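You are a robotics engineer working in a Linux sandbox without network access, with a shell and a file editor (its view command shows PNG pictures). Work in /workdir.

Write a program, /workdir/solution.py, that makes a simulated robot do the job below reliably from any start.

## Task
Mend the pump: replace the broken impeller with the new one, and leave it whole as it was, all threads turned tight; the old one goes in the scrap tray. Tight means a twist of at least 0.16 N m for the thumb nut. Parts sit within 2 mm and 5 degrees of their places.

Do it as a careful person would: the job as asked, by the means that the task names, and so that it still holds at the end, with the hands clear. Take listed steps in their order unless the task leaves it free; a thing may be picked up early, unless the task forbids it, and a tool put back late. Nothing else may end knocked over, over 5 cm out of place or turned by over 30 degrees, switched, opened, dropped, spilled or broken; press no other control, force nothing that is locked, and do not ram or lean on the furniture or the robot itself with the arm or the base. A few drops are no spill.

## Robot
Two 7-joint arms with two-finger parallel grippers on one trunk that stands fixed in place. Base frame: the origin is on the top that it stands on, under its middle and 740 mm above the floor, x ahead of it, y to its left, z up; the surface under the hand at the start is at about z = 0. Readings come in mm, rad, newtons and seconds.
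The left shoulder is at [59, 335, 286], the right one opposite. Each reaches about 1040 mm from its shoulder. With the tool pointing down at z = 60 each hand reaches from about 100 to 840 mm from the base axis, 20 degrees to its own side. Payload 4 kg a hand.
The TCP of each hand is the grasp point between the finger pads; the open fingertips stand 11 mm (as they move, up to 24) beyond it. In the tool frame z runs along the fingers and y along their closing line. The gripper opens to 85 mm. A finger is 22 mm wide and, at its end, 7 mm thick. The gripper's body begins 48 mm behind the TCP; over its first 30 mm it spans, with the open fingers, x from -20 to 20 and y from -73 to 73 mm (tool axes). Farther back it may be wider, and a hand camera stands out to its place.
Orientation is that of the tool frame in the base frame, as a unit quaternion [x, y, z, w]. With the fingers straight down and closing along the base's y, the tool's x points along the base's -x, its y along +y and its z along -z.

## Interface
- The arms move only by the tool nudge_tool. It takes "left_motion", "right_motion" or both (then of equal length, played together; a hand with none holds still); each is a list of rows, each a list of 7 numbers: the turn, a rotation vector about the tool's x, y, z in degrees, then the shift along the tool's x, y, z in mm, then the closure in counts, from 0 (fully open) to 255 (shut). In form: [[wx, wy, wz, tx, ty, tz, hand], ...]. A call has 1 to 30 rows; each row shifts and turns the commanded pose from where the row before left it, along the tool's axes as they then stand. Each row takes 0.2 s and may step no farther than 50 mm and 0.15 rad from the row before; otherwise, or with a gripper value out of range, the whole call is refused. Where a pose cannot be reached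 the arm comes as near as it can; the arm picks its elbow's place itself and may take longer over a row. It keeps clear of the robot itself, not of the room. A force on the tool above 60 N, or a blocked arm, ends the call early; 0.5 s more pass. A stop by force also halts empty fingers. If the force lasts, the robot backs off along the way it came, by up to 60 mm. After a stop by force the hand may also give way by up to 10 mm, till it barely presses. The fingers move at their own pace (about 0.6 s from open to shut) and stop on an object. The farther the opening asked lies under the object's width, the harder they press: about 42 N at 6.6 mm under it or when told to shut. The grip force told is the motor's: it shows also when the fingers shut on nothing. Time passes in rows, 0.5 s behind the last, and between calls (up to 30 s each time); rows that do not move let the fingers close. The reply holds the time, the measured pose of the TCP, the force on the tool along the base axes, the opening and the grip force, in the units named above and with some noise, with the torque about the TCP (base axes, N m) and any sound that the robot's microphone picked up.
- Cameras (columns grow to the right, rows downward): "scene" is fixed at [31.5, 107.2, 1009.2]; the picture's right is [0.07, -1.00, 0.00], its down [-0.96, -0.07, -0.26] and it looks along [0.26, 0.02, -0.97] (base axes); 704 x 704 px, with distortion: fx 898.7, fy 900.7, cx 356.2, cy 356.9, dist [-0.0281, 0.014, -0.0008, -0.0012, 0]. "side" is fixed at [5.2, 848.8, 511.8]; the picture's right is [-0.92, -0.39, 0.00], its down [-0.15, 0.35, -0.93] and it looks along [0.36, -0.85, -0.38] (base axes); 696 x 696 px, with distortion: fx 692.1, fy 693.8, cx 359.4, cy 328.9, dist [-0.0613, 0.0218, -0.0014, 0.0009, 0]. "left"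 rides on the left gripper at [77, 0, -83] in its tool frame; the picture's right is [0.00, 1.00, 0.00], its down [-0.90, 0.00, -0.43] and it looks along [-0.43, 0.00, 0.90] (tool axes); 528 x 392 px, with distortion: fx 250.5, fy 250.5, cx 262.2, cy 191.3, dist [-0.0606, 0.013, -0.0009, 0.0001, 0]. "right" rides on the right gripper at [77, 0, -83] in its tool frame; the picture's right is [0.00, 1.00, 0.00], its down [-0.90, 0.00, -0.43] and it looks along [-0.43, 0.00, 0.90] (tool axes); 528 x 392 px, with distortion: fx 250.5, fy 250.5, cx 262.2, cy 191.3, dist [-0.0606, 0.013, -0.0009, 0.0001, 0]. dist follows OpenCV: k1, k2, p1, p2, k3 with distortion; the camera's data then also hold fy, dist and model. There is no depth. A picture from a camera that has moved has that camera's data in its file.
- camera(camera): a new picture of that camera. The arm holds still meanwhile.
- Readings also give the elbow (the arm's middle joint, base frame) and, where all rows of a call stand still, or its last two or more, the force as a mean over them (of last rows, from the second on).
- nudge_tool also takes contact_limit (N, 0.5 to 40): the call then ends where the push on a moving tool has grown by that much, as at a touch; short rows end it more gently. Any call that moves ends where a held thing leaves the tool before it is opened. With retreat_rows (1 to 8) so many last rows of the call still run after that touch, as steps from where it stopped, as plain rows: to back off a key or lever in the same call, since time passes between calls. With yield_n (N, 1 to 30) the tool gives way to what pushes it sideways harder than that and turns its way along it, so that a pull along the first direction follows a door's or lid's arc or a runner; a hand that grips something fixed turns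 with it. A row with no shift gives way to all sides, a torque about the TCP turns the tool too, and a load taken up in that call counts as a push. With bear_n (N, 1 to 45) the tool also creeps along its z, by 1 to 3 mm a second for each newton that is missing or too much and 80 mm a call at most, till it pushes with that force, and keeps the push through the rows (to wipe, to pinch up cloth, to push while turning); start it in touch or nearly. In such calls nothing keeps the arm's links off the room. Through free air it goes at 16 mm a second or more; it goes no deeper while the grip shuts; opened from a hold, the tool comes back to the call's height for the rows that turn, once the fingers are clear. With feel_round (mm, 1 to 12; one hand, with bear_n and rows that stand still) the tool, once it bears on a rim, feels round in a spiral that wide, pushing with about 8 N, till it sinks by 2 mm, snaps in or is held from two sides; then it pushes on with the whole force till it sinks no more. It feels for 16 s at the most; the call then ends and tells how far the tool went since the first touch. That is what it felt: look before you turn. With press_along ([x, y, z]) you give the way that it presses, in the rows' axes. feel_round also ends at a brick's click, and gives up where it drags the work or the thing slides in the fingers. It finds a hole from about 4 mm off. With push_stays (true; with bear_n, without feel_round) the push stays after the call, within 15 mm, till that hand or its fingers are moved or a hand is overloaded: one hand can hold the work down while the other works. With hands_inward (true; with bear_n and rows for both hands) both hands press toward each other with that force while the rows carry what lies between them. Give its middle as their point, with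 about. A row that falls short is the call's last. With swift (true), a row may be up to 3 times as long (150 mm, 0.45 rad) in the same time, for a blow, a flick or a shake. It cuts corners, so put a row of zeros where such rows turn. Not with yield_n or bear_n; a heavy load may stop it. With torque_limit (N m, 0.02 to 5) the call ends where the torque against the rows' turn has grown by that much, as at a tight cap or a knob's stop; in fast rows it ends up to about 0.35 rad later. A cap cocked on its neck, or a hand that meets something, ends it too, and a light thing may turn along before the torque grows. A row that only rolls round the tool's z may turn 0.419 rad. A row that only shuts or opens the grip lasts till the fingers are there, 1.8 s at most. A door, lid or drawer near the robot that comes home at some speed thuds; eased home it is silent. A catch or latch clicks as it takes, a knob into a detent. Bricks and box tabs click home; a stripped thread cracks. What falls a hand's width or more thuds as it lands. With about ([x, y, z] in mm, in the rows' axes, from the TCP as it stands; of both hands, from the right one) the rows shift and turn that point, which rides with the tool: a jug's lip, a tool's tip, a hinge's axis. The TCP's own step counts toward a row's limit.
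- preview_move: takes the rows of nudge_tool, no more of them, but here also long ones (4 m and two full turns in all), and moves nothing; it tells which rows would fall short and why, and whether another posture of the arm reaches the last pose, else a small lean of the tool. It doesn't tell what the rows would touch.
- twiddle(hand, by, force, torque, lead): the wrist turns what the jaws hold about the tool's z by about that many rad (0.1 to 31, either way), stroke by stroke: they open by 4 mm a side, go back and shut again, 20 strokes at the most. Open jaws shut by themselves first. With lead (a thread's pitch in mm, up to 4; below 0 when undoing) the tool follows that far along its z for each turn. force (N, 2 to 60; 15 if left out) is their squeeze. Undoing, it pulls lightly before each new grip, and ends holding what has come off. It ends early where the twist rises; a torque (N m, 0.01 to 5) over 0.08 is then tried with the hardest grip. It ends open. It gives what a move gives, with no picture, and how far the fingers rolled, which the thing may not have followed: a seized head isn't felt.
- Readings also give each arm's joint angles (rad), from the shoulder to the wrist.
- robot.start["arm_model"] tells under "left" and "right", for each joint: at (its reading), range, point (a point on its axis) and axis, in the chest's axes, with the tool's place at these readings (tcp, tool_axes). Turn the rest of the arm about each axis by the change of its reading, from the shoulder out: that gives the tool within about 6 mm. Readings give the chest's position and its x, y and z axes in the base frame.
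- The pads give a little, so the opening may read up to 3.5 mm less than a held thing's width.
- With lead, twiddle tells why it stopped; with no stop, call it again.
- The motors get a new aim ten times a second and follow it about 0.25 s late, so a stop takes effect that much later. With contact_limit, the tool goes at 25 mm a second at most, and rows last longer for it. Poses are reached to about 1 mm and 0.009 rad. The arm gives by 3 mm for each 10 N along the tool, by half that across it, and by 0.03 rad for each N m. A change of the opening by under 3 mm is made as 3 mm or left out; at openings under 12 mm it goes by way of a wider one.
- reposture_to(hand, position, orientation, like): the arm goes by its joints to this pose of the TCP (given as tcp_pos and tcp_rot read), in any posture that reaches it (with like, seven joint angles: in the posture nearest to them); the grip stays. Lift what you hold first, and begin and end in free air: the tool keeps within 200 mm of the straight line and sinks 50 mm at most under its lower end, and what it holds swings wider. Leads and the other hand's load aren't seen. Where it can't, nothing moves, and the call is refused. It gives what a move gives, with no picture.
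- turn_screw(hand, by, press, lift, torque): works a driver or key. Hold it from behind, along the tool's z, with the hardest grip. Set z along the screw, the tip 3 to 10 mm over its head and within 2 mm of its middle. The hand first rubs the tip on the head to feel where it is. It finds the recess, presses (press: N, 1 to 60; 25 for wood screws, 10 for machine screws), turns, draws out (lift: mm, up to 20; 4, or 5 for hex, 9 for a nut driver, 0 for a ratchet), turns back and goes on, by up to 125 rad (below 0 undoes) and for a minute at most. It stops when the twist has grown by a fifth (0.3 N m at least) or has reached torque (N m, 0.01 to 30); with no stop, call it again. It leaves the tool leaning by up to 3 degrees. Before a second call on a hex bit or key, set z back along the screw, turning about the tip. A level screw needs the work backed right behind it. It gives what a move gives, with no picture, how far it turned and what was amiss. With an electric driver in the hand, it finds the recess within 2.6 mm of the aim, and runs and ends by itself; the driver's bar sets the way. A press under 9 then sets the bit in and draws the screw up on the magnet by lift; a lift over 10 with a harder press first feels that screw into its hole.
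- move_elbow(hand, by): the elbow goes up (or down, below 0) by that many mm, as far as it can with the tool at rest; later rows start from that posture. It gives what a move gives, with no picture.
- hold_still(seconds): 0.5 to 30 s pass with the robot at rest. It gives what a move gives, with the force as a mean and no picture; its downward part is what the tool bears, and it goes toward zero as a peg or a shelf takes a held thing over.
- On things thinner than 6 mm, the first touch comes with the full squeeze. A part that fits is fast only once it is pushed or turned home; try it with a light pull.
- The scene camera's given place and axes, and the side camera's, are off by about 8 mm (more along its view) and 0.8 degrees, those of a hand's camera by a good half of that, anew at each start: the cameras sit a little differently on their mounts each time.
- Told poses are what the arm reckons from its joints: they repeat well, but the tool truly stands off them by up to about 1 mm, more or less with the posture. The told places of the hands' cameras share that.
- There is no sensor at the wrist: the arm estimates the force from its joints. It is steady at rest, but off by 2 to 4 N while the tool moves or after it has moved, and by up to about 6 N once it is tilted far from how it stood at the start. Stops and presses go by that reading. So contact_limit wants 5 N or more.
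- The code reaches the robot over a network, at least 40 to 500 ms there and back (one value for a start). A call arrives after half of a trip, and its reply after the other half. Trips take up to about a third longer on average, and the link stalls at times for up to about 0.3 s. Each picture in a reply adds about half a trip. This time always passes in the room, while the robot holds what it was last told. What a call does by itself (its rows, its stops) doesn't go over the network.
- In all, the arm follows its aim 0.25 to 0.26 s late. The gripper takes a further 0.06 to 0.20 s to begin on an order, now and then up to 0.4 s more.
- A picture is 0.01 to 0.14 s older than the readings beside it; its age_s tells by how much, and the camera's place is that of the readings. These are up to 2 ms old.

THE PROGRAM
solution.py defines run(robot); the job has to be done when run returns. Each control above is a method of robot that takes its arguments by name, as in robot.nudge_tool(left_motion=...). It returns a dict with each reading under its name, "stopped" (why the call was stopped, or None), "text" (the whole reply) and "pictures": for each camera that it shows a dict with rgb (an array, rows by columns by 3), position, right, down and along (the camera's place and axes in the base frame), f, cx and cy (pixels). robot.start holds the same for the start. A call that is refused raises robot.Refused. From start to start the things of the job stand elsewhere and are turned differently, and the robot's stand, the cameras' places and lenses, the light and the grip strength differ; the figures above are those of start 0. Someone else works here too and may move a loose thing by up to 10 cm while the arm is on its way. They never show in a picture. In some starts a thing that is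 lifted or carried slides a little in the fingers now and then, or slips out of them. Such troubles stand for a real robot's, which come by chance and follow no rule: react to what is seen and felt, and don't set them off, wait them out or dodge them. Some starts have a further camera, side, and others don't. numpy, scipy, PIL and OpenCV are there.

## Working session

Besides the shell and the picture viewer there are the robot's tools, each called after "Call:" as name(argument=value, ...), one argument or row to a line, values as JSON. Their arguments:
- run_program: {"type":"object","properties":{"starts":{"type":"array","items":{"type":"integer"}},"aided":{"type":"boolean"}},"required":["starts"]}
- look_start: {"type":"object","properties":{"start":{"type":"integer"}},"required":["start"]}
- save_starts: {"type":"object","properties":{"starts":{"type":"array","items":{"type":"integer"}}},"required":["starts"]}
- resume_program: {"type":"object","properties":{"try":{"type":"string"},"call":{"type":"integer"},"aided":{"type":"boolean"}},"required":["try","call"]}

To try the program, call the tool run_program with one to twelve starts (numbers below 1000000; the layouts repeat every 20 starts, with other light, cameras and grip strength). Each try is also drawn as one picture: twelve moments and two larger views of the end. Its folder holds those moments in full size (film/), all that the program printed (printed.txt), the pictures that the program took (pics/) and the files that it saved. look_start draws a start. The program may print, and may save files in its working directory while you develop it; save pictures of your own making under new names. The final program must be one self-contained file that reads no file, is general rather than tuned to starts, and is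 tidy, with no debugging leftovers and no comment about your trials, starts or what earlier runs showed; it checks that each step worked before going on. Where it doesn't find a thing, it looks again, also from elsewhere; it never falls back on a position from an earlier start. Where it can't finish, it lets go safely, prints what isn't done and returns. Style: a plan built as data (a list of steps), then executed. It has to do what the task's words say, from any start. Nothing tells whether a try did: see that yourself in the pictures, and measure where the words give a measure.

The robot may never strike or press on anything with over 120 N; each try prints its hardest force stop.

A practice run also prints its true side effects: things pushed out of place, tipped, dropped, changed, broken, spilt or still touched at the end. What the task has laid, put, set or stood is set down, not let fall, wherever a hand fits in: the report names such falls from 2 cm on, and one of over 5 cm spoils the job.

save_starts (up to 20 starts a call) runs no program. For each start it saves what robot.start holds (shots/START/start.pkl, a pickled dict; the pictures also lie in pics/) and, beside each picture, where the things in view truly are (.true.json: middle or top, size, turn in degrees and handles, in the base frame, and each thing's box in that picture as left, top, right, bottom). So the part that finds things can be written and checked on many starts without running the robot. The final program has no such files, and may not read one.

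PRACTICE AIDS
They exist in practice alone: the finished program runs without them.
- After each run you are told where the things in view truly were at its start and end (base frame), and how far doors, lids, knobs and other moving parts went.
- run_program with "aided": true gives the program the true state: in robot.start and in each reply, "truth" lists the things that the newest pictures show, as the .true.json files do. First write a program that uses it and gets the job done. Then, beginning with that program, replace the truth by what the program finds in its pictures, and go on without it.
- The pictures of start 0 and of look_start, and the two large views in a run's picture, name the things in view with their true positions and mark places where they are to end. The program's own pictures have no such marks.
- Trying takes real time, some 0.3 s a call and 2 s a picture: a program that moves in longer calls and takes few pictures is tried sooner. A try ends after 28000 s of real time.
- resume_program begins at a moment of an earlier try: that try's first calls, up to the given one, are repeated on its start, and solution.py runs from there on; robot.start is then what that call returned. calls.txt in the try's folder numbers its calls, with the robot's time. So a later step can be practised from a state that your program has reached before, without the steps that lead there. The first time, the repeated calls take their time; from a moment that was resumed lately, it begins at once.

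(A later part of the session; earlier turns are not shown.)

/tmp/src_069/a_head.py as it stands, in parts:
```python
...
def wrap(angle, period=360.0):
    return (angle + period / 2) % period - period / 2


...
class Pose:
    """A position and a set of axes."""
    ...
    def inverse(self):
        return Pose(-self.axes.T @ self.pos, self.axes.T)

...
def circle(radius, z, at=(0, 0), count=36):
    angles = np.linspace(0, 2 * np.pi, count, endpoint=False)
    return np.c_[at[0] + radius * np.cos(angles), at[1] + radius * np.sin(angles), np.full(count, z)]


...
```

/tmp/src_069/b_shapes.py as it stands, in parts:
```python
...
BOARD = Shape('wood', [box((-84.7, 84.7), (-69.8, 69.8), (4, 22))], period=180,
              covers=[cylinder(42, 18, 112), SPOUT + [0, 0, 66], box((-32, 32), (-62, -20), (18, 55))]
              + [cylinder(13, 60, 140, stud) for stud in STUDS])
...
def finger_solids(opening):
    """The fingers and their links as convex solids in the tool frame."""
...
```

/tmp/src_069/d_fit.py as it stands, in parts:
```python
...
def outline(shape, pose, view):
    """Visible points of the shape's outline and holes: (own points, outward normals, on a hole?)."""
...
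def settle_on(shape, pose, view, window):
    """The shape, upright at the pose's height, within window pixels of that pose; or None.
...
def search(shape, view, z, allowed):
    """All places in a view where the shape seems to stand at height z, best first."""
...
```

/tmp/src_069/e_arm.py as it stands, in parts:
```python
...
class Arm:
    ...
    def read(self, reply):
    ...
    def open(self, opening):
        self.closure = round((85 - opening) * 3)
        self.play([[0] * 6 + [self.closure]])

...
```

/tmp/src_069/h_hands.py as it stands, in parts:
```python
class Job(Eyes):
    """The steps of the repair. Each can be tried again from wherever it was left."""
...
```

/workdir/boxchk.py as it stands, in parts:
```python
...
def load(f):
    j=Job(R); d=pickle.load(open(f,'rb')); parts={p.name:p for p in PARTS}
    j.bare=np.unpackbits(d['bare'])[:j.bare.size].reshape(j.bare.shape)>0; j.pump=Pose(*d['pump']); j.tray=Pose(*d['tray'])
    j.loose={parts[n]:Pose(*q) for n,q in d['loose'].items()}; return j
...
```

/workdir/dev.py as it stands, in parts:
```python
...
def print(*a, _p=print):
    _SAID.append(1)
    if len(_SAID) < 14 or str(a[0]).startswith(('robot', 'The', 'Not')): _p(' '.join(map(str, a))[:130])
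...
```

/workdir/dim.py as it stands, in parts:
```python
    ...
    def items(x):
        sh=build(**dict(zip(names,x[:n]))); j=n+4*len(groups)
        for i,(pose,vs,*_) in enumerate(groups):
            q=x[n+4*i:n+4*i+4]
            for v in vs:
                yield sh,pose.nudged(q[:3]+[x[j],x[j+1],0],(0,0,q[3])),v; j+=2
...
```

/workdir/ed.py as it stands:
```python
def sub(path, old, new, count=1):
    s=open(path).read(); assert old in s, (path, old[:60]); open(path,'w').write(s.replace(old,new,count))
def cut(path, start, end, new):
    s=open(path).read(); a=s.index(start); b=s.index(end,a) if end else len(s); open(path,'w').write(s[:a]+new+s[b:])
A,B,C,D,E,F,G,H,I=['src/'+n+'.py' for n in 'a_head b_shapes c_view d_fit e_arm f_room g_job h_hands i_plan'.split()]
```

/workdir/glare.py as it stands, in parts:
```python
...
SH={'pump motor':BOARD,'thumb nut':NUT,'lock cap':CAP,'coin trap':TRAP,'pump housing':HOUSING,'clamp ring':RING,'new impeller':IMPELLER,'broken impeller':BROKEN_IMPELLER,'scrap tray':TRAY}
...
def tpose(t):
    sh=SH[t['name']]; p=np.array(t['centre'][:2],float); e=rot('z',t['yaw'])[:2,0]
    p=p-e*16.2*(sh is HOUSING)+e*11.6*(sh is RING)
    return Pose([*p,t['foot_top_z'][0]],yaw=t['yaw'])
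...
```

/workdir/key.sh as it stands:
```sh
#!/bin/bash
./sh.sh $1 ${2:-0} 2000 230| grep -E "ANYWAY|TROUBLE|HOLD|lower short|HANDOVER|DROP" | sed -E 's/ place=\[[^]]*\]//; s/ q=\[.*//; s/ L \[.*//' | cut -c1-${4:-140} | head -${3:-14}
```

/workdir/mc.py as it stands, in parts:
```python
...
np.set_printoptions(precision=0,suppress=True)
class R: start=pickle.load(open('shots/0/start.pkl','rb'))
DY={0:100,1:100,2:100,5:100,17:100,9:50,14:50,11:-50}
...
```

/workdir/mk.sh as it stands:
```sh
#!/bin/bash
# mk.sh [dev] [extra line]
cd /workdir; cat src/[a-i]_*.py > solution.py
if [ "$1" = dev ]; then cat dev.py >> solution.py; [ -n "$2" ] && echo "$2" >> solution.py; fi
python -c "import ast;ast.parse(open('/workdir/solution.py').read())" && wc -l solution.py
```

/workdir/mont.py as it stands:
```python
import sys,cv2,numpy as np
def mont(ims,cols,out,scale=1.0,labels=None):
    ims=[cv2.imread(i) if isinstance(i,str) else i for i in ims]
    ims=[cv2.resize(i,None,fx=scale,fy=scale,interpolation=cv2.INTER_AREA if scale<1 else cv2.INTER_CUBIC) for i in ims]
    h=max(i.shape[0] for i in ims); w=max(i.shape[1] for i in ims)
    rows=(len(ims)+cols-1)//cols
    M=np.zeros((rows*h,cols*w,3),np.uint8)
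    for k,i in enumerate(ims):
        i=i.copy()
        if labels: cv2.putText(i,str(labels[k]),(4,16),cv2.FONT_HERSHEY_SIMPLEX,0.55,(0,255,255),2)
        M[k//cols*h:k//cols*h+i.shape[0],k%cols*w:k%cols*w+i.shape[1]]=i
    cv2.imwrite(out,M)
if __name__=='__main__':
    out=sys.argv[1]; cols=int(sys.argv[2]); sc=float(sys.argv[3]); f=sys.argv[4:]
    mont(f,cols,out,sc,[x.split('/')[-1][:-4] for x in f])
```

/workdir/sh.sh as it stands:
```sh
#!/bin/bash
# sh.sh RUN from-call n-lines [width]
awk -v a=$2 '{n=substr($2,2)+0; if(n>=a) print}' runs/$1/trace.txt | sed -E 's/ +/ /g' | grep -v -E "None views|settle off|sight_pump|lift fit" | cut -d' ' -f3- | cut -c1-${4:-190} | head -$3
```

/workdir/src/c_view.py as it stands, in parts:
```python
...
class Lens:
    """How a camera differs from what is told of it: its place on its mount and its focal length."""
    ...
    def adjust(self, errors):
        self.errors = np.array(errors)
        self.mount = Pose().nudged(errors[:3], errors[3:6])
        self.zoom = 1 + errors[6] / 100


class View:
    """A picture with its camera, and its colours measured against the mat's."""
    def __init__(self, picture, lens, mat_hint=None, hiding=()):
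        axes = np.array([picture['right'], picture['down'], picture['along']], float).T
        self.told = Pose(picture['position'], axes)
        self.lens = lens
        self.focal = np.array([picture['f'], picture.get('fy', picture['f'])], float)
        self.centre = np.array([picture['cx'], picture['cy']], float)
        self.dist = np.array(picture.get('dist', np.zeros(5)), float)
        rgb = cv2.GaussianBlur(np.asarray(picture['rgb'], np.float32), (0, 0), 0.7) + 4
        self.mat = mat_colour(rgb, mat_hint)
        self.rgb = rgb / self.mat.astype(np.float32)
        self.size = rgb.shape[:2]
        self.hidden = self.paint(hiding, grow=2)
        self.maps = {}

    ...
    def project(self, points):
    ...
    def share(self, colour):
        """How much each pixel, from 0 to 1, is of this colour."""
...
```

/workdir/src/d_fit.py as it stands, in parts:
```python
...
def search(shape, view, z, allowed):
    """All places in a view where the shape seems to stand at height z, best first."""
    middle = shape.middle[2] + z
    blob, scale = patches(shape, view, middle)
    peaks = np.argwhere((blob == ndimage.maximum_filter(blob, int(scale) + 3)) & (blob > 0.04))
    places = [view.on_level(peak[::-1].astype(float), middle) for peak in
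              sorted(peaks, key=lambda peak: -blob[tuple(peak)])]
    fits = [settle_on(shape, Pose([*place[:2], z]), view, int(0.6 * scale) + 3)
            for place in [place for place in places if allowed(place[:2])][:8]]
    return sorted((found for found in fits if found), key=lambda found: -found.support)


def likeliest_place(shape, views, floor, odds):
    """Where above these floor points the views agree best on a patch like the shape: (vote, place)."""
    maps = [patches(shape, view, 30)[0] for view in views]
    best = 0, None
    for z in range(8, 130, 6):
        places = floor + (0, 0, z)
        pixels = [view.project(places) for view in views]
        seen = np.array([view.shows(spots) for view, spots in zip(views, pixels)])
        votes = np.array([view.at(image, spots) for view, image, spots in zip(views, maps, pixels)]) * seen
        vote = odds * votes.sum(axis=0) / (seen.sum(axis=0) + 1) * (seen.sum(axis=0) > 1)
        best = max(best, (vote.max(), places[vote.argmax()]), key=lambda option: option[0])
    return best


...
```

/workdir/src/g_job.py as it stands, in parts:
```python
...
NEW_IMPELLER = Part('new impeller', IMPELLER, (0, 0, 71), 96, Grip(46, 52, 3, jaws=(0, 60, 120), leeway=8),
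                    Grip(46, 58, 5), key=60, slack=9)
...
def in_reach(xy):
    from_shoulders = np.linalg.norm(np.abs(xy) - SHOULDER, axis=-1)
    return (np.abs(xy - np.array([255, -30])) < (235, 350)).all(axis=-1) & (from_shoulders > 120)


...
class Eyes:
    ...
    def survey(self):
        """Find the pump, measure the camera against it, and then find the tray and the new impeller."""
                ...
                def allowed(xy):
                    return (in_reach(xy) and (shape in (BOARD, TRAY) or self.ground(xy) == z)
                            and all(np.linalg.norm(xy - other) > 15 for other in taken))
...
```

Call:
run_program(
  starts=[283,11,17,12],
  aided=true,
)

```text
start 283: the program ran to its end; ended at 1940 s after 842 calls; force stops 0; side effects: none; picture: runs/070_start283/film.png
truly, at the start (base frame, mm): pump motor middle [274.0, -107.0, 61.0], turned -84.0 degrees; new impeller middle [425.0, -210.0, 8.0], turned 3.0 degrees; coin trap middle [274.0, -107.0, 86.0], turned -84.0 degrees; pump housing middle [276.0, -123.0, 97.0], turned -84.0 degrees; clamp ring middle [273.0, -95.0, 116.0], turned -84.0 degrees; lock cap middle [274.0, -107.0, 94.0], turned -84.0 degrees; thumb nut middle [321.0, -127.0, 123.0], turned -84.0 degrees; thumb nut middle [269.0, -56.0, 123.0], turned -84.0 degrees; thumb nut middle [233.0, -136.0, 123.0], turned -84.0 degrees; broken impeller middle [274.0, -107.0, 79.0], turned -84.0 degrees; scrap tray top [227.0, 66.0, 4.0], turned -83.0 degrees; pump leaflet middle [589.0, 140.0, 133.0], turned -90.0 degrees; wheel disc middle [290.0, -395.0, 16.0], turned 14.0 degrees; prize wheel leaflet middle [675.0, -186.0, 133.0], turned 0.0 degrees; crown middle [415.0, 190.0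, 9.0], turned -90.0 degrees; wheel stand middle [531.0, -410.0, 50.0], turned 0.0 degrees
truly, at the end (base frame, mm): pump motor middle [275.0, -104.0, 61.0], turned -84.0 degrees; new impeller middle [275.0, -104.0, 79.0], turned 35.0 degrees; pump housing middle [277.0, -121.0, 97.0], turned -85.0 degrees; clamp ring middle [274.0, -93.0, 117.0], turned -85.0 degrees; lock cap middle [275.0, -104.0, 94.0], turned -84.0 degrees; thumb nut middle [321.0, -125.0, 124.0], turned 166.0 degrees; thumb nut middle [270.0, -54.0, 124.0], turned 154.0 degrees; thumb nut middle [233.0, -134.0, 124.0], turned -5.0 degrees; broken impeller middle [228.0, 67.0, 12.0], turned -105.0 degrees; scrap tray top [227.0, 66.0, 4.0], turned -83.0 degrees; scrap tray middle [227.0, 66.0, 11.0], turned -83.0 degrees; small tier middle [310.0, 195.0, 12.0], turned -90.0 degrees; fountain base middle [337.0, 490.0, 40.0], turned -90.0 degrees; switch knob middle [220.0, 215.0, 9.0], turned -20.0 degrees; auger middle [230.0, 640.0, 79.0], turned -70.0 degrees; crown middle [415.0, 190.0, 9.0], turned -90.0 degrees
1104 Could not put on the housing: the fingers are empty
The pump is mended.
robot 1939 s, real 1475 s, cpu 49, calls 842, pictures 173

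start 11: the program ran to its end; ended at 2150 s after 955 calls; force stops 0; side effects: none; picture: runs/070_start11/film.png
truly, at the start (base frame, mm): pump motor middle [367.0, -189.0, 61.0], turned -90.0 degrees; new impeller middle [116.0, -210.0, 8.0], turned -139.0 degrees; coin trap middle [367.0, -189.0, 86.0], turned -90.0 degrees; pump housing middle [367.0, -206.0, 97.0], turned -90.0 degrees; clamp ring middle [367.0, -178.0, 116.0], turned -90.0 degrees; lock cap middle [367.0, -189.0, 94.0], turned -90.0 degrees; thumb nut middle [411.0, -215.0, 123.0], turned -90.0 degrees; thumb nut middle [367.0, -138.0, 123.0], turned -90.0 degrees; thumb nut middle [323.0, -215.0, 123.0], turned -90.0 degrees; broken impeller middle [367.0, -189.0, 79.0], turned -90.0 degrees; scrap tray top [146.0, -77.0, 4.0], turned -138.0 degrees; pump leaflet middle [589.0, 90.0, 133.0], turned -90.0 degrees; wheel disc middle [290.0, -445.0, 16.0], turned 14.0 degrees; pointer post middle [450.0, -580.0, 30.0], turned 0.0 degrees; wheel stand middle [531.0, -460.0, 50.0], turned 0.0 degrees; pointer middle [325.0, -580.0, 5.0], turned 6.0 degrees
truly, at the end (base frame, mm): pump motor middle [367.0, -189.0, 61.0], turned -90.0 degrees; new impeller middle [366.0, -189.0, 79.0], turned -92.0 degrees; coin trap middle [366.0, -189.0, 86.0], turned -90.0 degrees; pump housing middle [367.0, -205.0, 97.0], turned -90.0 degrees; clamp ring middle [368.0, -178.0, 117.0], turned -90.0 degrees; lock cap middle [367.0, -189.0, 94.0], turned -90.0 degrees; thumb nut middle [411.0, -215.0, 124.0], turned 165.0 degrees; thumb nut middle [367.0, -138.0, 124.0], turned 126.0 degrees; thumb nut middle [322.0, -214.0, 124.0], turned 158.0 degrees; broken impeller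 middle [145.0, -79.0, 12.0], turned -15.0 degrees; scrap tray top [146.0, -77.0, 4.0], turned -138.0 degrees; scrap tray middle [146.0, -77.0, 11.0], turned -138.0 degrees; small tier middle [310.0, 145.0, 12.0], turned -90.0 degrees; switch knob middle [220.0, 165.0, 9.0], turned -20.0 degrees; auger middle [230.0, 590.0, 79.0], turned -70.0 degrees; crown middle [415.0, 140.0, 9.0], turned -90.0 degrees
The pump is mended.
robot 2150 s, real 1599 s, cpu 42, calls 955, pictures 186

start 17: the program ran to its end; ended at 1536 s after 749 calls; force stops 0; side effects: none; picture: runs/070_start17/film.png
truly, at the start (base frame, mm): pump motor middle [241.0, 4.0, 61.0], turned -72.0 degrees; new impeller middle [396.0, 156.0, 8.0], turned -25.0 degrees; coin trap middle [241.0, 4.0, 86.0], turned -72.0 degrees; pump housing middle [246.0, -11.0, 97.0], turned -72.0 degrees; clamp ring middle [237.0, 15.0, 116.0], turned -72.0 degrees; lock cap middle [241.0, 4.0, 94.0], turned -72.0 degrees; thumb nut middle [291.0, -6.0, 123.0], turned -72.0 degrees; thumb nut middle [225.0, 53.0, 123.0], turned -72.0 degrees; thumb nut middle [207.0, -34.0, 123.0], turned -72.0 degrees; broken impeller middle [241.0, 4.0, 79.0], turned -72.0 degrees; scrap tray top [182.0, 184.0, 4.0], turned -57.0 degrees; pump leaflet middle [589.0, 240.0, 133.0], turned -90.0 degrees; crown middle [415.0, 290.0, 9.0], turned -90.0 degrees; prize wheel leaflet middle [675.0, -86.0, 133.0], turned 0.0 degrees; large tier middle [400.0, 410.0, 13.0], turned -90.0 degrees; small tier middle [310.0, 295.0, 12.0], turned -90.0 degrees
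truly, at the end (base frame, mm): pump motor middle [240.0, 5.0, 61.0], turned -71.0 degrees; new impeller middle [239.0, 5.0, 79.0], turned -11.0 degrees; coin trap middle [240.0, 5.0, 86.0], turned -71.0 degrees; pump housing middle [245.0, -9.0, 97.0], turned -71.0 degrees; clamp ring middle [236.0, 17.0, 117.0], turned -71.0 degrees; lock cap middle [240.0, 5.0, 94.0], turned -71.0 degrees; thumb nut middle [290.0, -4.0, 124.0], turned 173.0 degrees; thumb nut middle [223.0, 54.0, 124.0], turned -101.0 degrees; thumb nut middle [207.0, -33.0, 124.0], turned -165.0 degrees; broken impeller middle [183.0, 184.0, 12.0], turned -90.0 degrees; scrap tray top [182.0, 184.0, 4.0], turned -57.0 degrees; scrap tray middle [182.0, 184.0, 11.0], turned -57.0 degrees; medium tier middle [253.0, 420.0, 13.0], turned -90.0 degrees; wheel disc middle [290.0, -295.0, 16.0], turned 14.0 degrees; fountain base middle [337.0, 590.0, 40.0], turned -90.0 degrees; large tier middle [400.0, 410.0, 13.0], turned -90.0 degrees
The pump is mended.
robot 1536 s, real 1201 s, cpu 30, calls 749, pictures 145

start 12: the program ran to its end; ended at 2124 s after 880 calls; force stops 0; side effects: none; picture: runs/070_start12/film.png
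truly, at the start (base frame, mm): pump motor middle [364.0, -69.0, 61.0], turned -91.0 degrees; new impeller middle [182.0, -3.0, 8.0], turned 6.0 degrees; coin trap middle [364.0, -69.0, 86.0], turned -91.0 degrees; pump housing middle [364.0, -85.0, 97.0], turned -91.0 degrees; clamp ring middle [364.0, -57.0, 116.0], turned -91.0 degrees; lock cap middle [364.0, -69.0, 94.0], turned -91.0 degrees; thumb nut middle [408.0, -95.0, 123.0], turned -91.0 degrees; thumb nut middle [364.0, -18.0, 123.0], turned -91.0 degrees; thumb nut middle [319.0, -94.0, 123.0], turned -91.0 degrees; broken impeller middle [364.0, -69.0, 79.0], turned -91.0 degrees; scrap tray top [193.0, 115.0, 4.0], turned -107.0 degrees; pump leaflet middle [589.0, 140.0, 133.0], turned -90.0 degrees; crown middle [415.0, 190.0, 9.0], turned -90.0 degrees; wheel stand middle [531.0, -410.0, 50.0], turned 0.0 degrees; small tier middle [310.0, 195.0, 12.0], turned -90.0 degrees; wheel disc middle [290.0, -395.0, 16.0], turned 14.0 degrees
truly, at the end (base frame, mm): pump motor middle [363.0, -69.0, 61.0], turned -89.0 degrees; new impeller middle [363.0, -69.0, 79.0], turned -28.0 degrees; coin trap middle [362.0, -69.0, 86.0], turned -89.0 degrees; pump housing middle [363.0, -86.0, 97.0], turned -89.0 degrees; clamp ring middle [363.0, -59.0, 117.0], turned -89.0 degrees; lock cap middle [363.0, -69.0, 94.0], turned -89.0 degrees; thumb nut middle [407.0, -94.0, 124.0], turned 127.0 degrees; thumb nut middle [362.0, -18.0, 124.0], turned 172.0 degrees; thumb nut middle [319.0, -96.0, 124.0], turned 168.0 degrees; broken impeller middle [195.0, 116.0, 12.0], turned -105.0 degrees; scrap tray top [193.0, 115.0, 4.0], turned -107.0 degrees; scrap tray middle [193.0, 115.0, 11.0], turned -107.0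 degrees; small tier middle [310.0, 195.0, 12.0], turned -90.0 degrees; fountain base middle [338.0, 490.0, 40.0], turned -90.0 degrees; auger middle [230.0, 640.0, 79.0], turned -70.0 degrees; switch knob middle [220.0, 215.0, 9.0], turned -20.0 degrees
The pump is mended.
robot 2124 s, real 1593 s, cpu 48, calls 880, pictures 175
```

```bash
cd /workdir; for n in 283 11 17 12; do f=runs/070_start$n/trace.txt; echo "$n blind $(grep -c BLIND $f) again-true $(grep -c 'AGAIN.*True' $f) again-false $(grep -c 'AGAIN.*False' $f) trouble $(grep -c TROUBLE $f)"; done; grep -h "AGAIN.*False" -B2 runs/070_*/trace.txt | sed -E 's/ +/ /g' | cut -c1-170 | head -30; ./key.sh 070_start283 500 12; grep -h '!nudge' runs/070_*/trace.txt | sed -E 's/ +/ /g' | cut -c1-150
```

```text
283 blind 19 again-true 12 again-false 1 trouble 1
11 blind 22 again-true 14 again-false 2 trouble 0
17 blind 16 again-true 7 again-false 0 trouble 0
12 blind 19 again-true 15 again-false 3 trouble 0
 863.0 #356 sight_pump pump motor s=0.00 n=0 at=[ 339. -189.9 0. ] yaw=-89.9 d=[0. 0. 0.] err=[-1. -0.9] dyaw=0 z=0 tilt=0
 866.2 #358 SEEK the pump -> [ 339. -202.9 0. ] err=[ -1. -13.9] dyaw=0 z=0 tilt=0
 866.2 #358 AGAIN the pump False stance=[ 339.2 -190. 225.1 -89.7 0.2]
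 868.8 #360 sight_pump pump motor s=0.55 n=93 at=[ 339.2 -202.9 0. ] yaw=-89.9 d=[0.3 0. 0. ] err=[ -0.8 -13.9] dyaw=0 z=0 tilt=0
 876.1 #364 SEEK the pump -> [ 339.4 -189.8 0. ] err=[-0.6 -0.8] dyaw=0 z=0 tilt=0
 876.1 #364 AGAIN the pump False stance=[ 339.5 -202.4 259.7 -0.2 -0.2]
--
 823.4 #314 sight_pump pump motor s=0.00 n=0 at=[339.7 -47.4 0. ] yaw=-89.8 d=[0. 0. 0.] err=[-1.3 -0.4] dyaw=0 z=0 tilt=0
 826.7 #316 SEEK the pump -> [339.6 -61.2 0. ] err=[ -1.4 -14.2] dyaw=0 z=0 tilt=0
 826.7 #316 AGAIN the pump False stance=[339.3 -47.7 225.4 -89.9 -0.2]
 829.5 #318 sight_pump pump motor s=0.58 n=111 at=[339.7 -61.2 0. ] yaw=-89.8 d=[0.1 0. 0. ] err=[ -1.3 -14.2] dyaw=0 z=0 tilt=0
 837.9 #322 SEEK the pump -> [339.8 -47. 0. ] err=[-1.2 0. ] dyaw=0 z=0 tilt=0
 837.9 #322 AGAIN the pump False stance=[340. -61. 260.4 30.1 0.3]
--
 1223.9 #526 sight pump housing NONE err=[ 6.1 -30.2] dyaw=0 z=0 tilt=0
 1255.2 #535 SEEK the housing -> [413.1 119.3 0. ] err=[-0.9 -0.8] dyaw=0 z=0 tilt=0
 1255.2 #535 AGAIN the housing False stance=[240.7 149. 319.8 -89.9 -20. ]
--
 1305.9 #603 sight thumb nut NONE err=[ 31.6 -42.8] dyaw=166 z=0 tilt=0
 1305.9 #603 SEEK the thumb nut 3 -> [129.4 -16.8 0. ] err=[0.4 0.2] dyaw=-139 z=0 tilt=0
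 1305.9 #603 AGAIN the thumb nut 3 False stance=[160.7 -60.2 54.5 20.5 -0.3]
#500 HOLD housing hold=[-0.8 0.5 67.7] w=33.9 ff=39.1 stance=[119.3 130.7 67.7 -84.1 -0.2]
#502 ** TROUBLE the fingers are empty [play < move < travel < line_up < guide_in < put_on]
#512 ANYWAY pump housing s=0.25 n=176 at=[132.5 155.5 7.4] tilt=44 yaw=-91 low=-18.8 TRUE [([118.0, 141.0, 31.0], 0)]
#522 ANYWAY pump housing s=0.98 n=633 at=[116.9 157.4 -0. ] tilt=0 yaw=-84 low=-0.0 TRUE [([118.0, 141.0, 31.0], 0)]
#536 HOLD housing hold=[-0.1 0.5 68.5] w=33.9 ff=39.8 stance=[117.7 157.7 68.5 -54.5 -0.4]
#559 lower short=5.2 off=[0.3 0.3] F=[-1.7 -0.2 2.9]
#580 HOLD clamp ring hold=[-0.5 0.5 27.5] w=40.3 ff=39.5 stance=[401.1 70.2 27.6 -84.4 -0.1]
#591 lower short=4.8 off=[-0. -0.2] F=[-0.6 -0.1 2. ]
#620 HOLD thumb nut 3 hold=[-0.5 0.1 27.8] w=24.1 ff=39.9 stance=[ 130. -17.4 27.8 -159.8 -0.2]
#632 lower short=4.9 off=[-0.7 -0.4] F=[-0.2 -1.4 1.1]
#696 HOLD thumb nut 2 hold=[-0.3 -0.4 27.9] w=23.2 ff=39.7 stance=[339.9 21.2 27.9 -84.2 0.2]
#708 lower short=4.6 off=[-0.4 -0.1] F=[-1.2 -0.9 2.1]
 941.0 #402 !nudge_tool ['heard: pop'] None rolled=None p=[ 339.8 -189.5 119.9] w=15.7 q=[ 0.2 0.3 -0.3 2.2 0.2 0.6 0.7]
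 1172.3 #525 !nudge_tool ['heard: snap'] stopped in row 12 (right hand): the force on the tool changed by as much as was asked; the commanded pose now
 979.2 #392 !nudge_tool ['heard: pop'] None rolled=None p=[340.2 -47. 119.8] w=16.0 q=[ 0.5 0.5 -0.4 1.9 0.3 0.8 0.5]
 1146.8 #483 !nudge_tool ['heard: snap'] stopped in row 12 (right hand): the force on the tool changed by as much as was asked; the commanded pose now
 725.5 #332 !nudge_tool ['heard: pop'] None rolled=None p=[240.6 5. 119.3] w=16.0 q=[ 0.7 0.5 -0.6 2. 0.4 0.8 0.4]
 847.8 #426 !nudge_tool ['heard: snap'] stopped in row 11 (right hand): the force on the tool changed by as much as was asked; the commanded pose now 
 820.2 #338 !nudge_tool ['heard: pop'] None rolled=None p=[ 274.7 -105.7 120.1] w=15.7 q=[ 0.2 0.4 -0.7 2.2 0.4 0.7 0.1]
 1020.3 #451 !nudge_tool ['heard: snap'] stopped in row 12 (right hand): the force on the tool changed by as much as was asked; the commanded pose now
 1103.6 #502 !nudge_tool stopped in row 6 (right hand): the held thing left the tool; the commanded pose is now the measured one rolled=None p=[119.5 
```

```bash
cd /workdir; cat > q6.py <<'E'
import json,sys,glob,os,pickle
exec(open('/tmp/clean.py').read())
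from mont import mont
np.set_printoptions(precision=1,suppress=True,linewidth=200)
ims=[]
for d,ns in (('runs/070_start11',(358,360)),('runs/070_start12',(316,318))):
    M=pickle.load(open(d+'/meta.pkl','rb')); fs=sorted(glob.glob(d+'/pics/*_right.png'),key=lambda f:int(os.path.basename(f).split('_')[0]))[1:]
    for m,f in zip(M,fs):
        if m['n'] not in ns: continue
        p=json.load(open(f[:-4]+'.json')); im=cv2.imread(f); p['rgb']=im[...,::-1]; lens=Lens(); lens.adjust(m['lens']); tool=Pose(m['pos'],m['axes'])
        v=View(p,lens,m['mat'],[tool(s) for s in finger_solids(m['width'])])
        R=search(BOARD,v,0,in_reach); print(f,[(r.pose.xy,round(r.support,2),r.count) for r in R],[t['centre'] for t in m['truth'] if 'motor' in t['name']])
        im=im.copy()
        for r in R[:1]:
            for q in v.project(r.pose(outline(BOARD,r.pose,v)[0])): cv2.circle(im,tuple(int(x) for x in q),1,(0,0,255),-1)
        ims+=[im,np.dstack([(v.share('wood')*255).astype(np.uint8)]*3)]
mont(ims,4,'v/a.png',0.7)
E
cat src/[a-i]_*.py > /tmp/clean.py; python q6.py
```

```text
runs/070_start11/pics/409_right.png [(array([ 339. , -202.9]), 0.61, 109)] [[340.0, -189.0, 61.0]]
runs/070_start11/pics/411_right.png [(array([ 339.2, -174.6]), 0.35, 76)] [[340.0, -189.0, 61.0]]
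runs/070_start12/pics/368_right.png [(array([339.6, -61.2]), 0.61, 111)] [[341.0, -47.0, 61.0]]
runs/070_start12/pics/370_right.png [(array([339.6, -37.6]), 0.49, 104)] [[341.0, -47.0, 61.0]]
```

View /workdir/v/a.png

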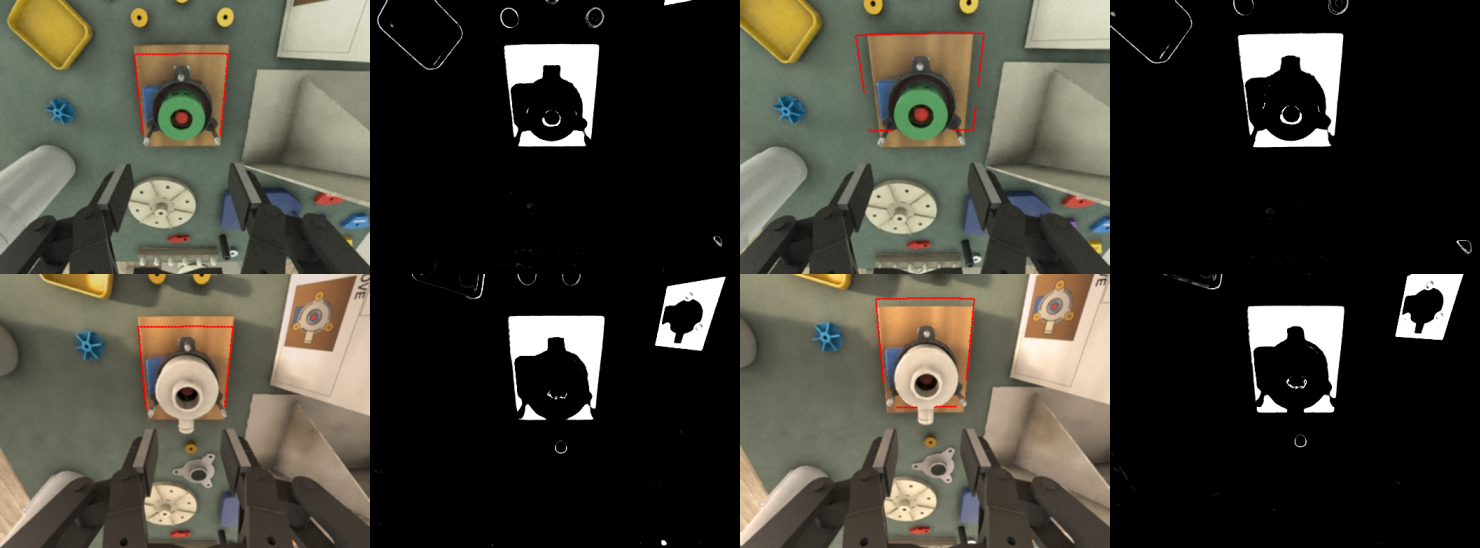

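```bash
cd /workdir; cat > srch.py <<'E'
import sys
exec(open('glare.py').read().split('def cases')[0])
def cases():
    out=[]
    for d in sorted(glob.glob('runs/0[3-7]*')):
        if not os.path.exists(d+'/meta.pkl'): continue
        M=pickle.load(open(d+'/meta.pkl','rb')); fs=sorted(glob.glob(d+'/pics/*_right.png'),key=lambda f:int(os.path.basename(f).split('_')[0]))[1:]
        if len(fs)!=len(M): continue
        for m,f in zip(M,fs):
            if not m['truth'] or m['pump'] is None or m['pos'][2]<200 or m['held']: continue
            for t in m['truth']:
                if t['name'] in SH and 'centre' in t and t['tilt']<3 and t['foot_top_z'][0]<2 and np.linalg.norm(tpose(t).xy-m['pos'][:2])<130: out.append((f,m,t))
    return out
def one(c):
    f,m,t=c; d=json.load(open(f[:-4]+'.json')); d['rgb']=cv2.imread(f)[...,::-1]
    lens=Lens(); lens.adjust(m['lens']); tool=Pose(m['pos'],m['axes']); v=View(d,lens,m['mat'],[tool(s) for s in finger_solids(m['width'])])
    sh,p=SH[t['name']],tpose(t); res=[]
    first=search(sh,v,0,in_reach); second=[r for r in (settle_on(sh,r.pose,v,20) for r in first) if r]
    truths=[tpose(u).xy for u in m['truth'] if u['name']==t['name'] and 'centre' in u]
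    for R in (first,second):
        R=[r for r in R if r.support>0.6 and in_reach(r.pose.xy)]
        r=max(R,key=lambda r:r.count*r.support**2) if R else None
        res.append(min(np.linalg.norm(r.pose.xy-x) for x in truths) if r else np.nan)
    return t['name'],f,res
if __name__=='__main__':
    C=cases(); by=collections.defaultdict(list)
    for c in C: by[c[2]['name']].append(c)
    g=np.random.default_rng(0); N=int(sys.argv[2])
    C=[v[i] for k,v in by.items() for i in g.permutation(len(v))[:N*(3 if 'motor' in k else 1)]]
    with Pool(2) as p: R=p.map(one,C,4)
    pickle.dump(R,open('/tmp/srch.pkl','wb'))
    for k in by:
        a=np.array([r[2] for r in R if r[0]==k],float)
        print(f'{k:16s} n={len(a)}',' | '.join(f'none {np.isnan(a[:,i]).sum()} off>4 {((a[:,i]>4)&(a[:,i]<40)).sum()} far {(a[:,i]>=40).sum()} med {np.nanmedian(a[:,i]):.1f}' for i in (0,1)))
E
time python srch.py /tmp/clean.py 80
```

```text
pump motor       n=240 none 84 off>4 16 far 0 med 1.3 | none 5 off>4 6 far 0 med 1.1
thumb nut        n=80 none 0 off>4 0 far 0 med 0.7 | none 0 off>4 0 far 0 med 0.7
lock cap         n=72 none 0 off>4 0 far 0 med 0.9 | none 0 off>4 0 far 0 med 0.9
broken impeller  n=5 none 0 off>4 0 far 0 med 1.3 | none 0 off>4 0 far 0 med 1.4
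clamp ring       n=80 none 0 off>4 0 far 0 med 0.4 | none 0 off>4 0 far 0 med 0.4
pump housing     n=80 none 1 off>4 0 far 0 med 1.1 | none 1 off>4 0 far 0 med 1.1
new impeller     n=80 none 5 off>4 0 far 0 med 0.6 | none 5 off>4 0 far 0 med 0.6
scrap tray       n=80 none 1 off>4 0 far 0 med 1.0 | none 0 off>4 0 far 0 med 1.0
coin trap        n=80 none 0 off>4 0 far 0 med 0.6 | none 0 off>4 0 far 0 med 0.6
real	3m31.180s
user	6m29.906s
sys	0m22.922s
```

```bash
cd /workdir; python - <<'E'
import pickle,numpy as np
for n,f,r in pickle.load(open('/tmp/srch.pkl','rb')):
    if 'motor' in n and not r[1]<4: print(f,np.round(r,1))
E
python - <<'E'
from ed import *
sub(D,'''    fits = [settle_on(shape, Pose([*place[:2], z]), view, int(0.6 * scale) + 3)
            for place in [place for place in places if allowed(place[:2])][:8]]
    return''','''    fits = [settle_on(shape, Pose([*place[:2], z]), view, int(0.6 * scale) + 3)
            for place in [place for place in places if allowed(place[:2])][:8]]
    fits = [settle_on(shape, found.pose, view, 20) for found in fits if found]      # now in the right perspective
    return''')
E
cd /workdir; cat src/[a-i]_*.py > /tmp/clean2.py; sed -e "s/for k,v in by.items() for i in/for k,v in by.items() if 'motor' in k for i in/; s/    for k in by:/    for k in ['pump motor']:/" srch.py > srch2.py; python srch2.py /tmp/clean2.py 80
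```

```text
runs/058_start240/pics/659_right.png [4.4 4.5]
runs/051_start223/pics/1112_right.png [ nan 20.7]
runs/067_start11/pics/064_right.png [ nan 20.2]
runs/038_start164/pics/614_right.png [nan nan]
runs/070_start283/pics/317_right.png [ nan 21.8]
runs/068_start4/pics/246_right.png [nan nan]
runs/058_start240/pics/729_right.png [4.2 4.2]
runs/051_start229/pics/657_right.png [nan nan]
runs/068_start4/pics/063_right.png [nan 21.]
runs/051_start229/pics/1174_right.png [nan nan]
runs/051_start229/pics/748_right.png [nan nan]
pump motor       n=240 none 5 off>4 6 far 0 med 1.1 | none 2 off>4 2 far 0 med 1.1
```

```bash
cd /workdir; python - <<'E'
from ed import *
cut(D,'''    fits = [settle_on(shape, Pose([*place[:2], z])''','def likeliest_place','''    poses = [Pose([*place[:2], z]) for place in places if allowed(place[:2])][:8]
    for _ in range(3):      # each match betters the perspective in which the next one is drawn
        fits = list(filter(None, (settle_on(shape, pose, view, int(0.6 * scale) + 3) for pose in poses)))
        poses = [found.pose for found in fits]
    return sorted(fits, key=lambda found: -found.support)


''')
E
cat src/[a-i]_*.py > /tmp/clean2.py; sed -i 's/second=\[r for r in (settle_on(sh,r.pose,v,20) for r in first) if r\]/second=first/' srch.py; time python srch.py /tmp/clean2.py 80; ls *.py | tr '\n' ' '
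```

```text
pump motor       n=240 none 2 off>4 2 far 0 med 1.1 | none 2 off>4 2 far 0 med 1.1
thumb nut        n=80 none 0 off>4 0 far 0 med 0.7 | none 0 off>4 0 far 0 med 0.7
lock cap         n=72 none 0 off>4 0 far 0 med 0.9 | none 0 off>4 0 far 0 med 0.9
broken impeller  n=5 none 0 off>4 0 far 0 med 1.4 | none 0 off>4 0 far 0 med 1.4
clamp ring       n=80 none 0 off>4 0 far 0 med 0.4 | none 0 off>4 0 far 0 med 0.4
pump housing     n=80 none 1 off>4 0 far 0 med 1.1 | none 1 off>4 0 far 0 med 1.1
new impeller     n=80 none 5 off>4 0 far 0 med 0.6 | none 5 off>4 0 far 0 med 0.6
scrap tray       n=80 none 0 off>4 0 far 0 med 1.0 | none 0 off>4 0 far 0 med 1.0
coin trap        n=80 none 0 off>4 0 far 0 med 0.6 | none 0 off>4 0 far 0 med 0.6
blind.py boxchk.py by.py col.py dev.py dim.py ds.py e1.py e10.py e11.py e12.py e13.py e14.py e15.py e16.py e17.py e18.py e19.py e2.py e20.py e21.py e22.py e23.py e24.py e25.py e26.py e27.py e28.py e29.py e3.py e4.py e5.py e6.py e7.py e8.py e9.py ed.py glare.py glob1.py lay.py lib0.py lib1.py mc.py mc_plan.py mont.py nat.py ov.py probe.py q.py q2.py q3.py q4.py q5.py q6.py rep.py rl.py s0.py shots.py slides.py solution.py srch.py srch2.py stage.py t1.py t10.py t2.py t3.py t4.py t5.py t6.py t7.py t8.py t9.py vis.py 
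real	5m6.276s
user	9m24.404s
sys	0m36.702s
```

```bash
cd /workdir; ls shots | tr '\n' ' ' | cut -c1-200; echo; ls shots/0 shots/0/pics; cat > surv.py <<'E'
import sys,time
exec(open('glare.py').read().split('def cases')[0])
class R: start=pickle.load(open('shots/0/start.pkl','rb'))
MOUNT=Pose([77,0,-83],np.array([[0,1,0],[-.902,0,-.431],[-.431,0,.902]]).T)
def one(d):
    s=int(d.split('start')[1]); fs=iter(sorted(glob.glob(d+'/pics/*_right.png'),key=lambda f:int(os.path.basename(f).split('_')[0]))[1:12]); n=[0]
    class Rob(R):
        def camera(camera):
            f=next(fs); n[0]+=1; p=json.load(open(f[:-4]+'.json')); p['rgb']=cv2.imread(f)[...,::-1]
            j.arm.tool=Pose(p['position'],np.array([p['right'],p['down'],p['along']]).T)*MOUNT.inverse()
            return {'pictures':{'right':p}}
    j=Job(Rob); j.travel=lambda s:None; t=time.time()
    try: j.survey()
    except (Trouble,StopIteration,RuntimeError) as e: return d,repr(e),n[0]
    T={}
    for f in glob.glob(f'shots/{s%20}/pics/*.true.json'):
        x=json.load(open(f)); x=x if isinstance(x,list) else x['things']
        for u in x:
            if 'centre' in u: T[u['name']]=u
    e=[round(float(np.linalg.norm(p.xy-T[k]['centre'][:2])),1) if k in T else -1 for k,p in (('pump motor',j.pump),('scrap tray',j.tray),('new impeller',j.loose[NEW_IMPELLER]))]
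    return d,e,n[0],round(float(wrap(j.pump.yaw-T['pump motor']['yaw']))),round(time.time()-t)
if __name__=='__main__':
    seen={}
    for d in sorted(glob.glob('runs/0[4-6]*'),reverse=True):
        s=int(d.split('start')[1])
        if s>=200 and s not in seen and len(glob.glob(d+'/pics/*_right.png'))>12 and os.path.basename(sorted(glob.glob(d+'/pics/*_right.png'))[1])<'012': seen[s]=d
    with Pool(2) as p: res=p.map(one,list(seen.values()),1)
    print(len(res),collections.Counter(r[2] for r in res),'time',np.percentile([r[4] for r in res if len(r)>3],[50,100]))
    for r in res:
        if len(r)<4 or max(r[1])>3 or abs(r[3])>2: print(r)
E
time python surv.py /tmp/clean2.py
```

```text
0 1 10 11 12 13 131 14 142 145 15 151 152 16 17 18 19 2 21 22 23 24 25 26 27 28 29 3 30 31 32 33 34 35 36 37 38 39 4 40 5 6 7 8 9 

shots/0:
pics
start.pkl

shots/0/pics:
000_left.json
000_left.png
000_left.true.json
000_right.json
000_right.png
000_right.true.json
000_scene.json
000_scene.png
000_scene.true.json
000_side.json
000_side.png
000_side.true.json
80 Counter({7: 80}) time [ 8. 10.]
real	5m39.510s
user	10m34.115s
sys	0m27.756s
```

```bash
cd /workdir; ./mk.sh; awk 'length>120{print FILENAME": "FNR}' solution.py; cp solution.py /tmp/solution_071.py; rm -rf /tmp/src_071; cp -r src /tmp/src_071; grep -c "development tracing" solution.py; diff /tmp/solution_069.py solution.py | head -120
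```

```text
1721 solution.py
0
264a265,266
>             if colour == 'yellow':      # glare that fills the red and the green channel leaves it pale
>                 blue *= 1 + 1.5 * ramp(self.rgb[..., 1] * self.mat[1], 240, 255)
477,479c479,483
<     fits = [settle_on(shape, Pose([*place[:2], z]), view, int(0.6 * scale) + 3)
<             for place in [place for place in places if allowed(place[:2])][:8]]
<     return sorted((found for found in fits if found), key=lambda found: -found.support)
---
>     poses = [Pose([*place[:2], z]) for place in places if allowed(place[:2])][:8]
>     for _ in range(3):      # each match betters the perspective in which the next one is drawn
>         fits = list(filter(None, (settle_on(shape, pose, view, int(0.6 * scale) + 3) for pose in poses)))
>         poses = [found.pose for found in fits]
>     return sorted(fits, key=lambda found: -found.support)
1049a1054,1067
>     def find_again(self, name, shape, before, view, taken=()):
>         """Seek a thing that a view fails to show: (its pose, whether it has stayed put).
> 
>         If it has, the view was just a poor one, and the hand goes back to where it was.
>         """
>         stance = self.arm.stance
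>         pose = shape.least_turned(self.seek(name, shape, before.xy, [view], taken), before.yaw)
>         if apart(before, pose) > 2.5:
>             return pose, False
>         if self.arm.stance is not stance:
>             self.travel(stance + UP * 40)
>             self.arm.lower(stance, push=8, climb=5)
>         return before, True
> 
1052c1070,1071
<         found = fit([BOARD], upright(self.pump, 0), [self.past_hand(view)], (2, 2, 0.4, 0, 0, 1.5), (6, 3, 2, 2))
---
>         view = self.past_hand(view)
>         found = fit([BOARD], upright(self.pump, 0), [view], (2, 2, 0.4, 0, 0, 1.5), (6, 3, 2, 2))
1056,1058c1075,1076
<         pump = self.seek('the pump', BOARD, self.pump.xy, [self.past_hand(view)])
<         self.pump = BOARD.least_turned(pump, self.pump.yaw)
<         return False
---
>         self.pump, stayed = self.find_again('the pump', BOARD, self.pump, view)
>         return stayed
1064,1065c1082
<         before = self.loose[part]
<         found = settle_on(part.shape, before, view, 14)
---
>         found = settle_on(part.shape, self.loose[part], view, 14)
1070,1072c1087,1088
<         pose = self.seek(f'the {part.name}', part.shape, before.xy, [view], others)
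<         self.loose[part] = part.shape.least_turned(pose, before.yaw)
<         return False
---
>         self.loose[part], stayed = self.find_again(f'the {part.name}', part.shape, self.loose[part], view, others)
>         return stayed
1077,1079c1093,1097
<         there = found and found.support > 0.5 and found.count > 40
<         self.tray = found.pose if there else self.seek('the tray', TRAY, self.tray.xy, [view])
<         return there
---
>         if found and found.support > 0.5 and found.count > 40:
>             self.tray = found.pose
>             return True
>         self.tray, stayed = self.find_again('the tray', TRAY, self.tray, view)
>         return stayed
```

```bash
cd /workdir && cmp solution.py /tmp/solution_071.py && wc -l solution.py && python -m py_compile solution.py && echo ok
```

```text
1721 solution.py
ok
```

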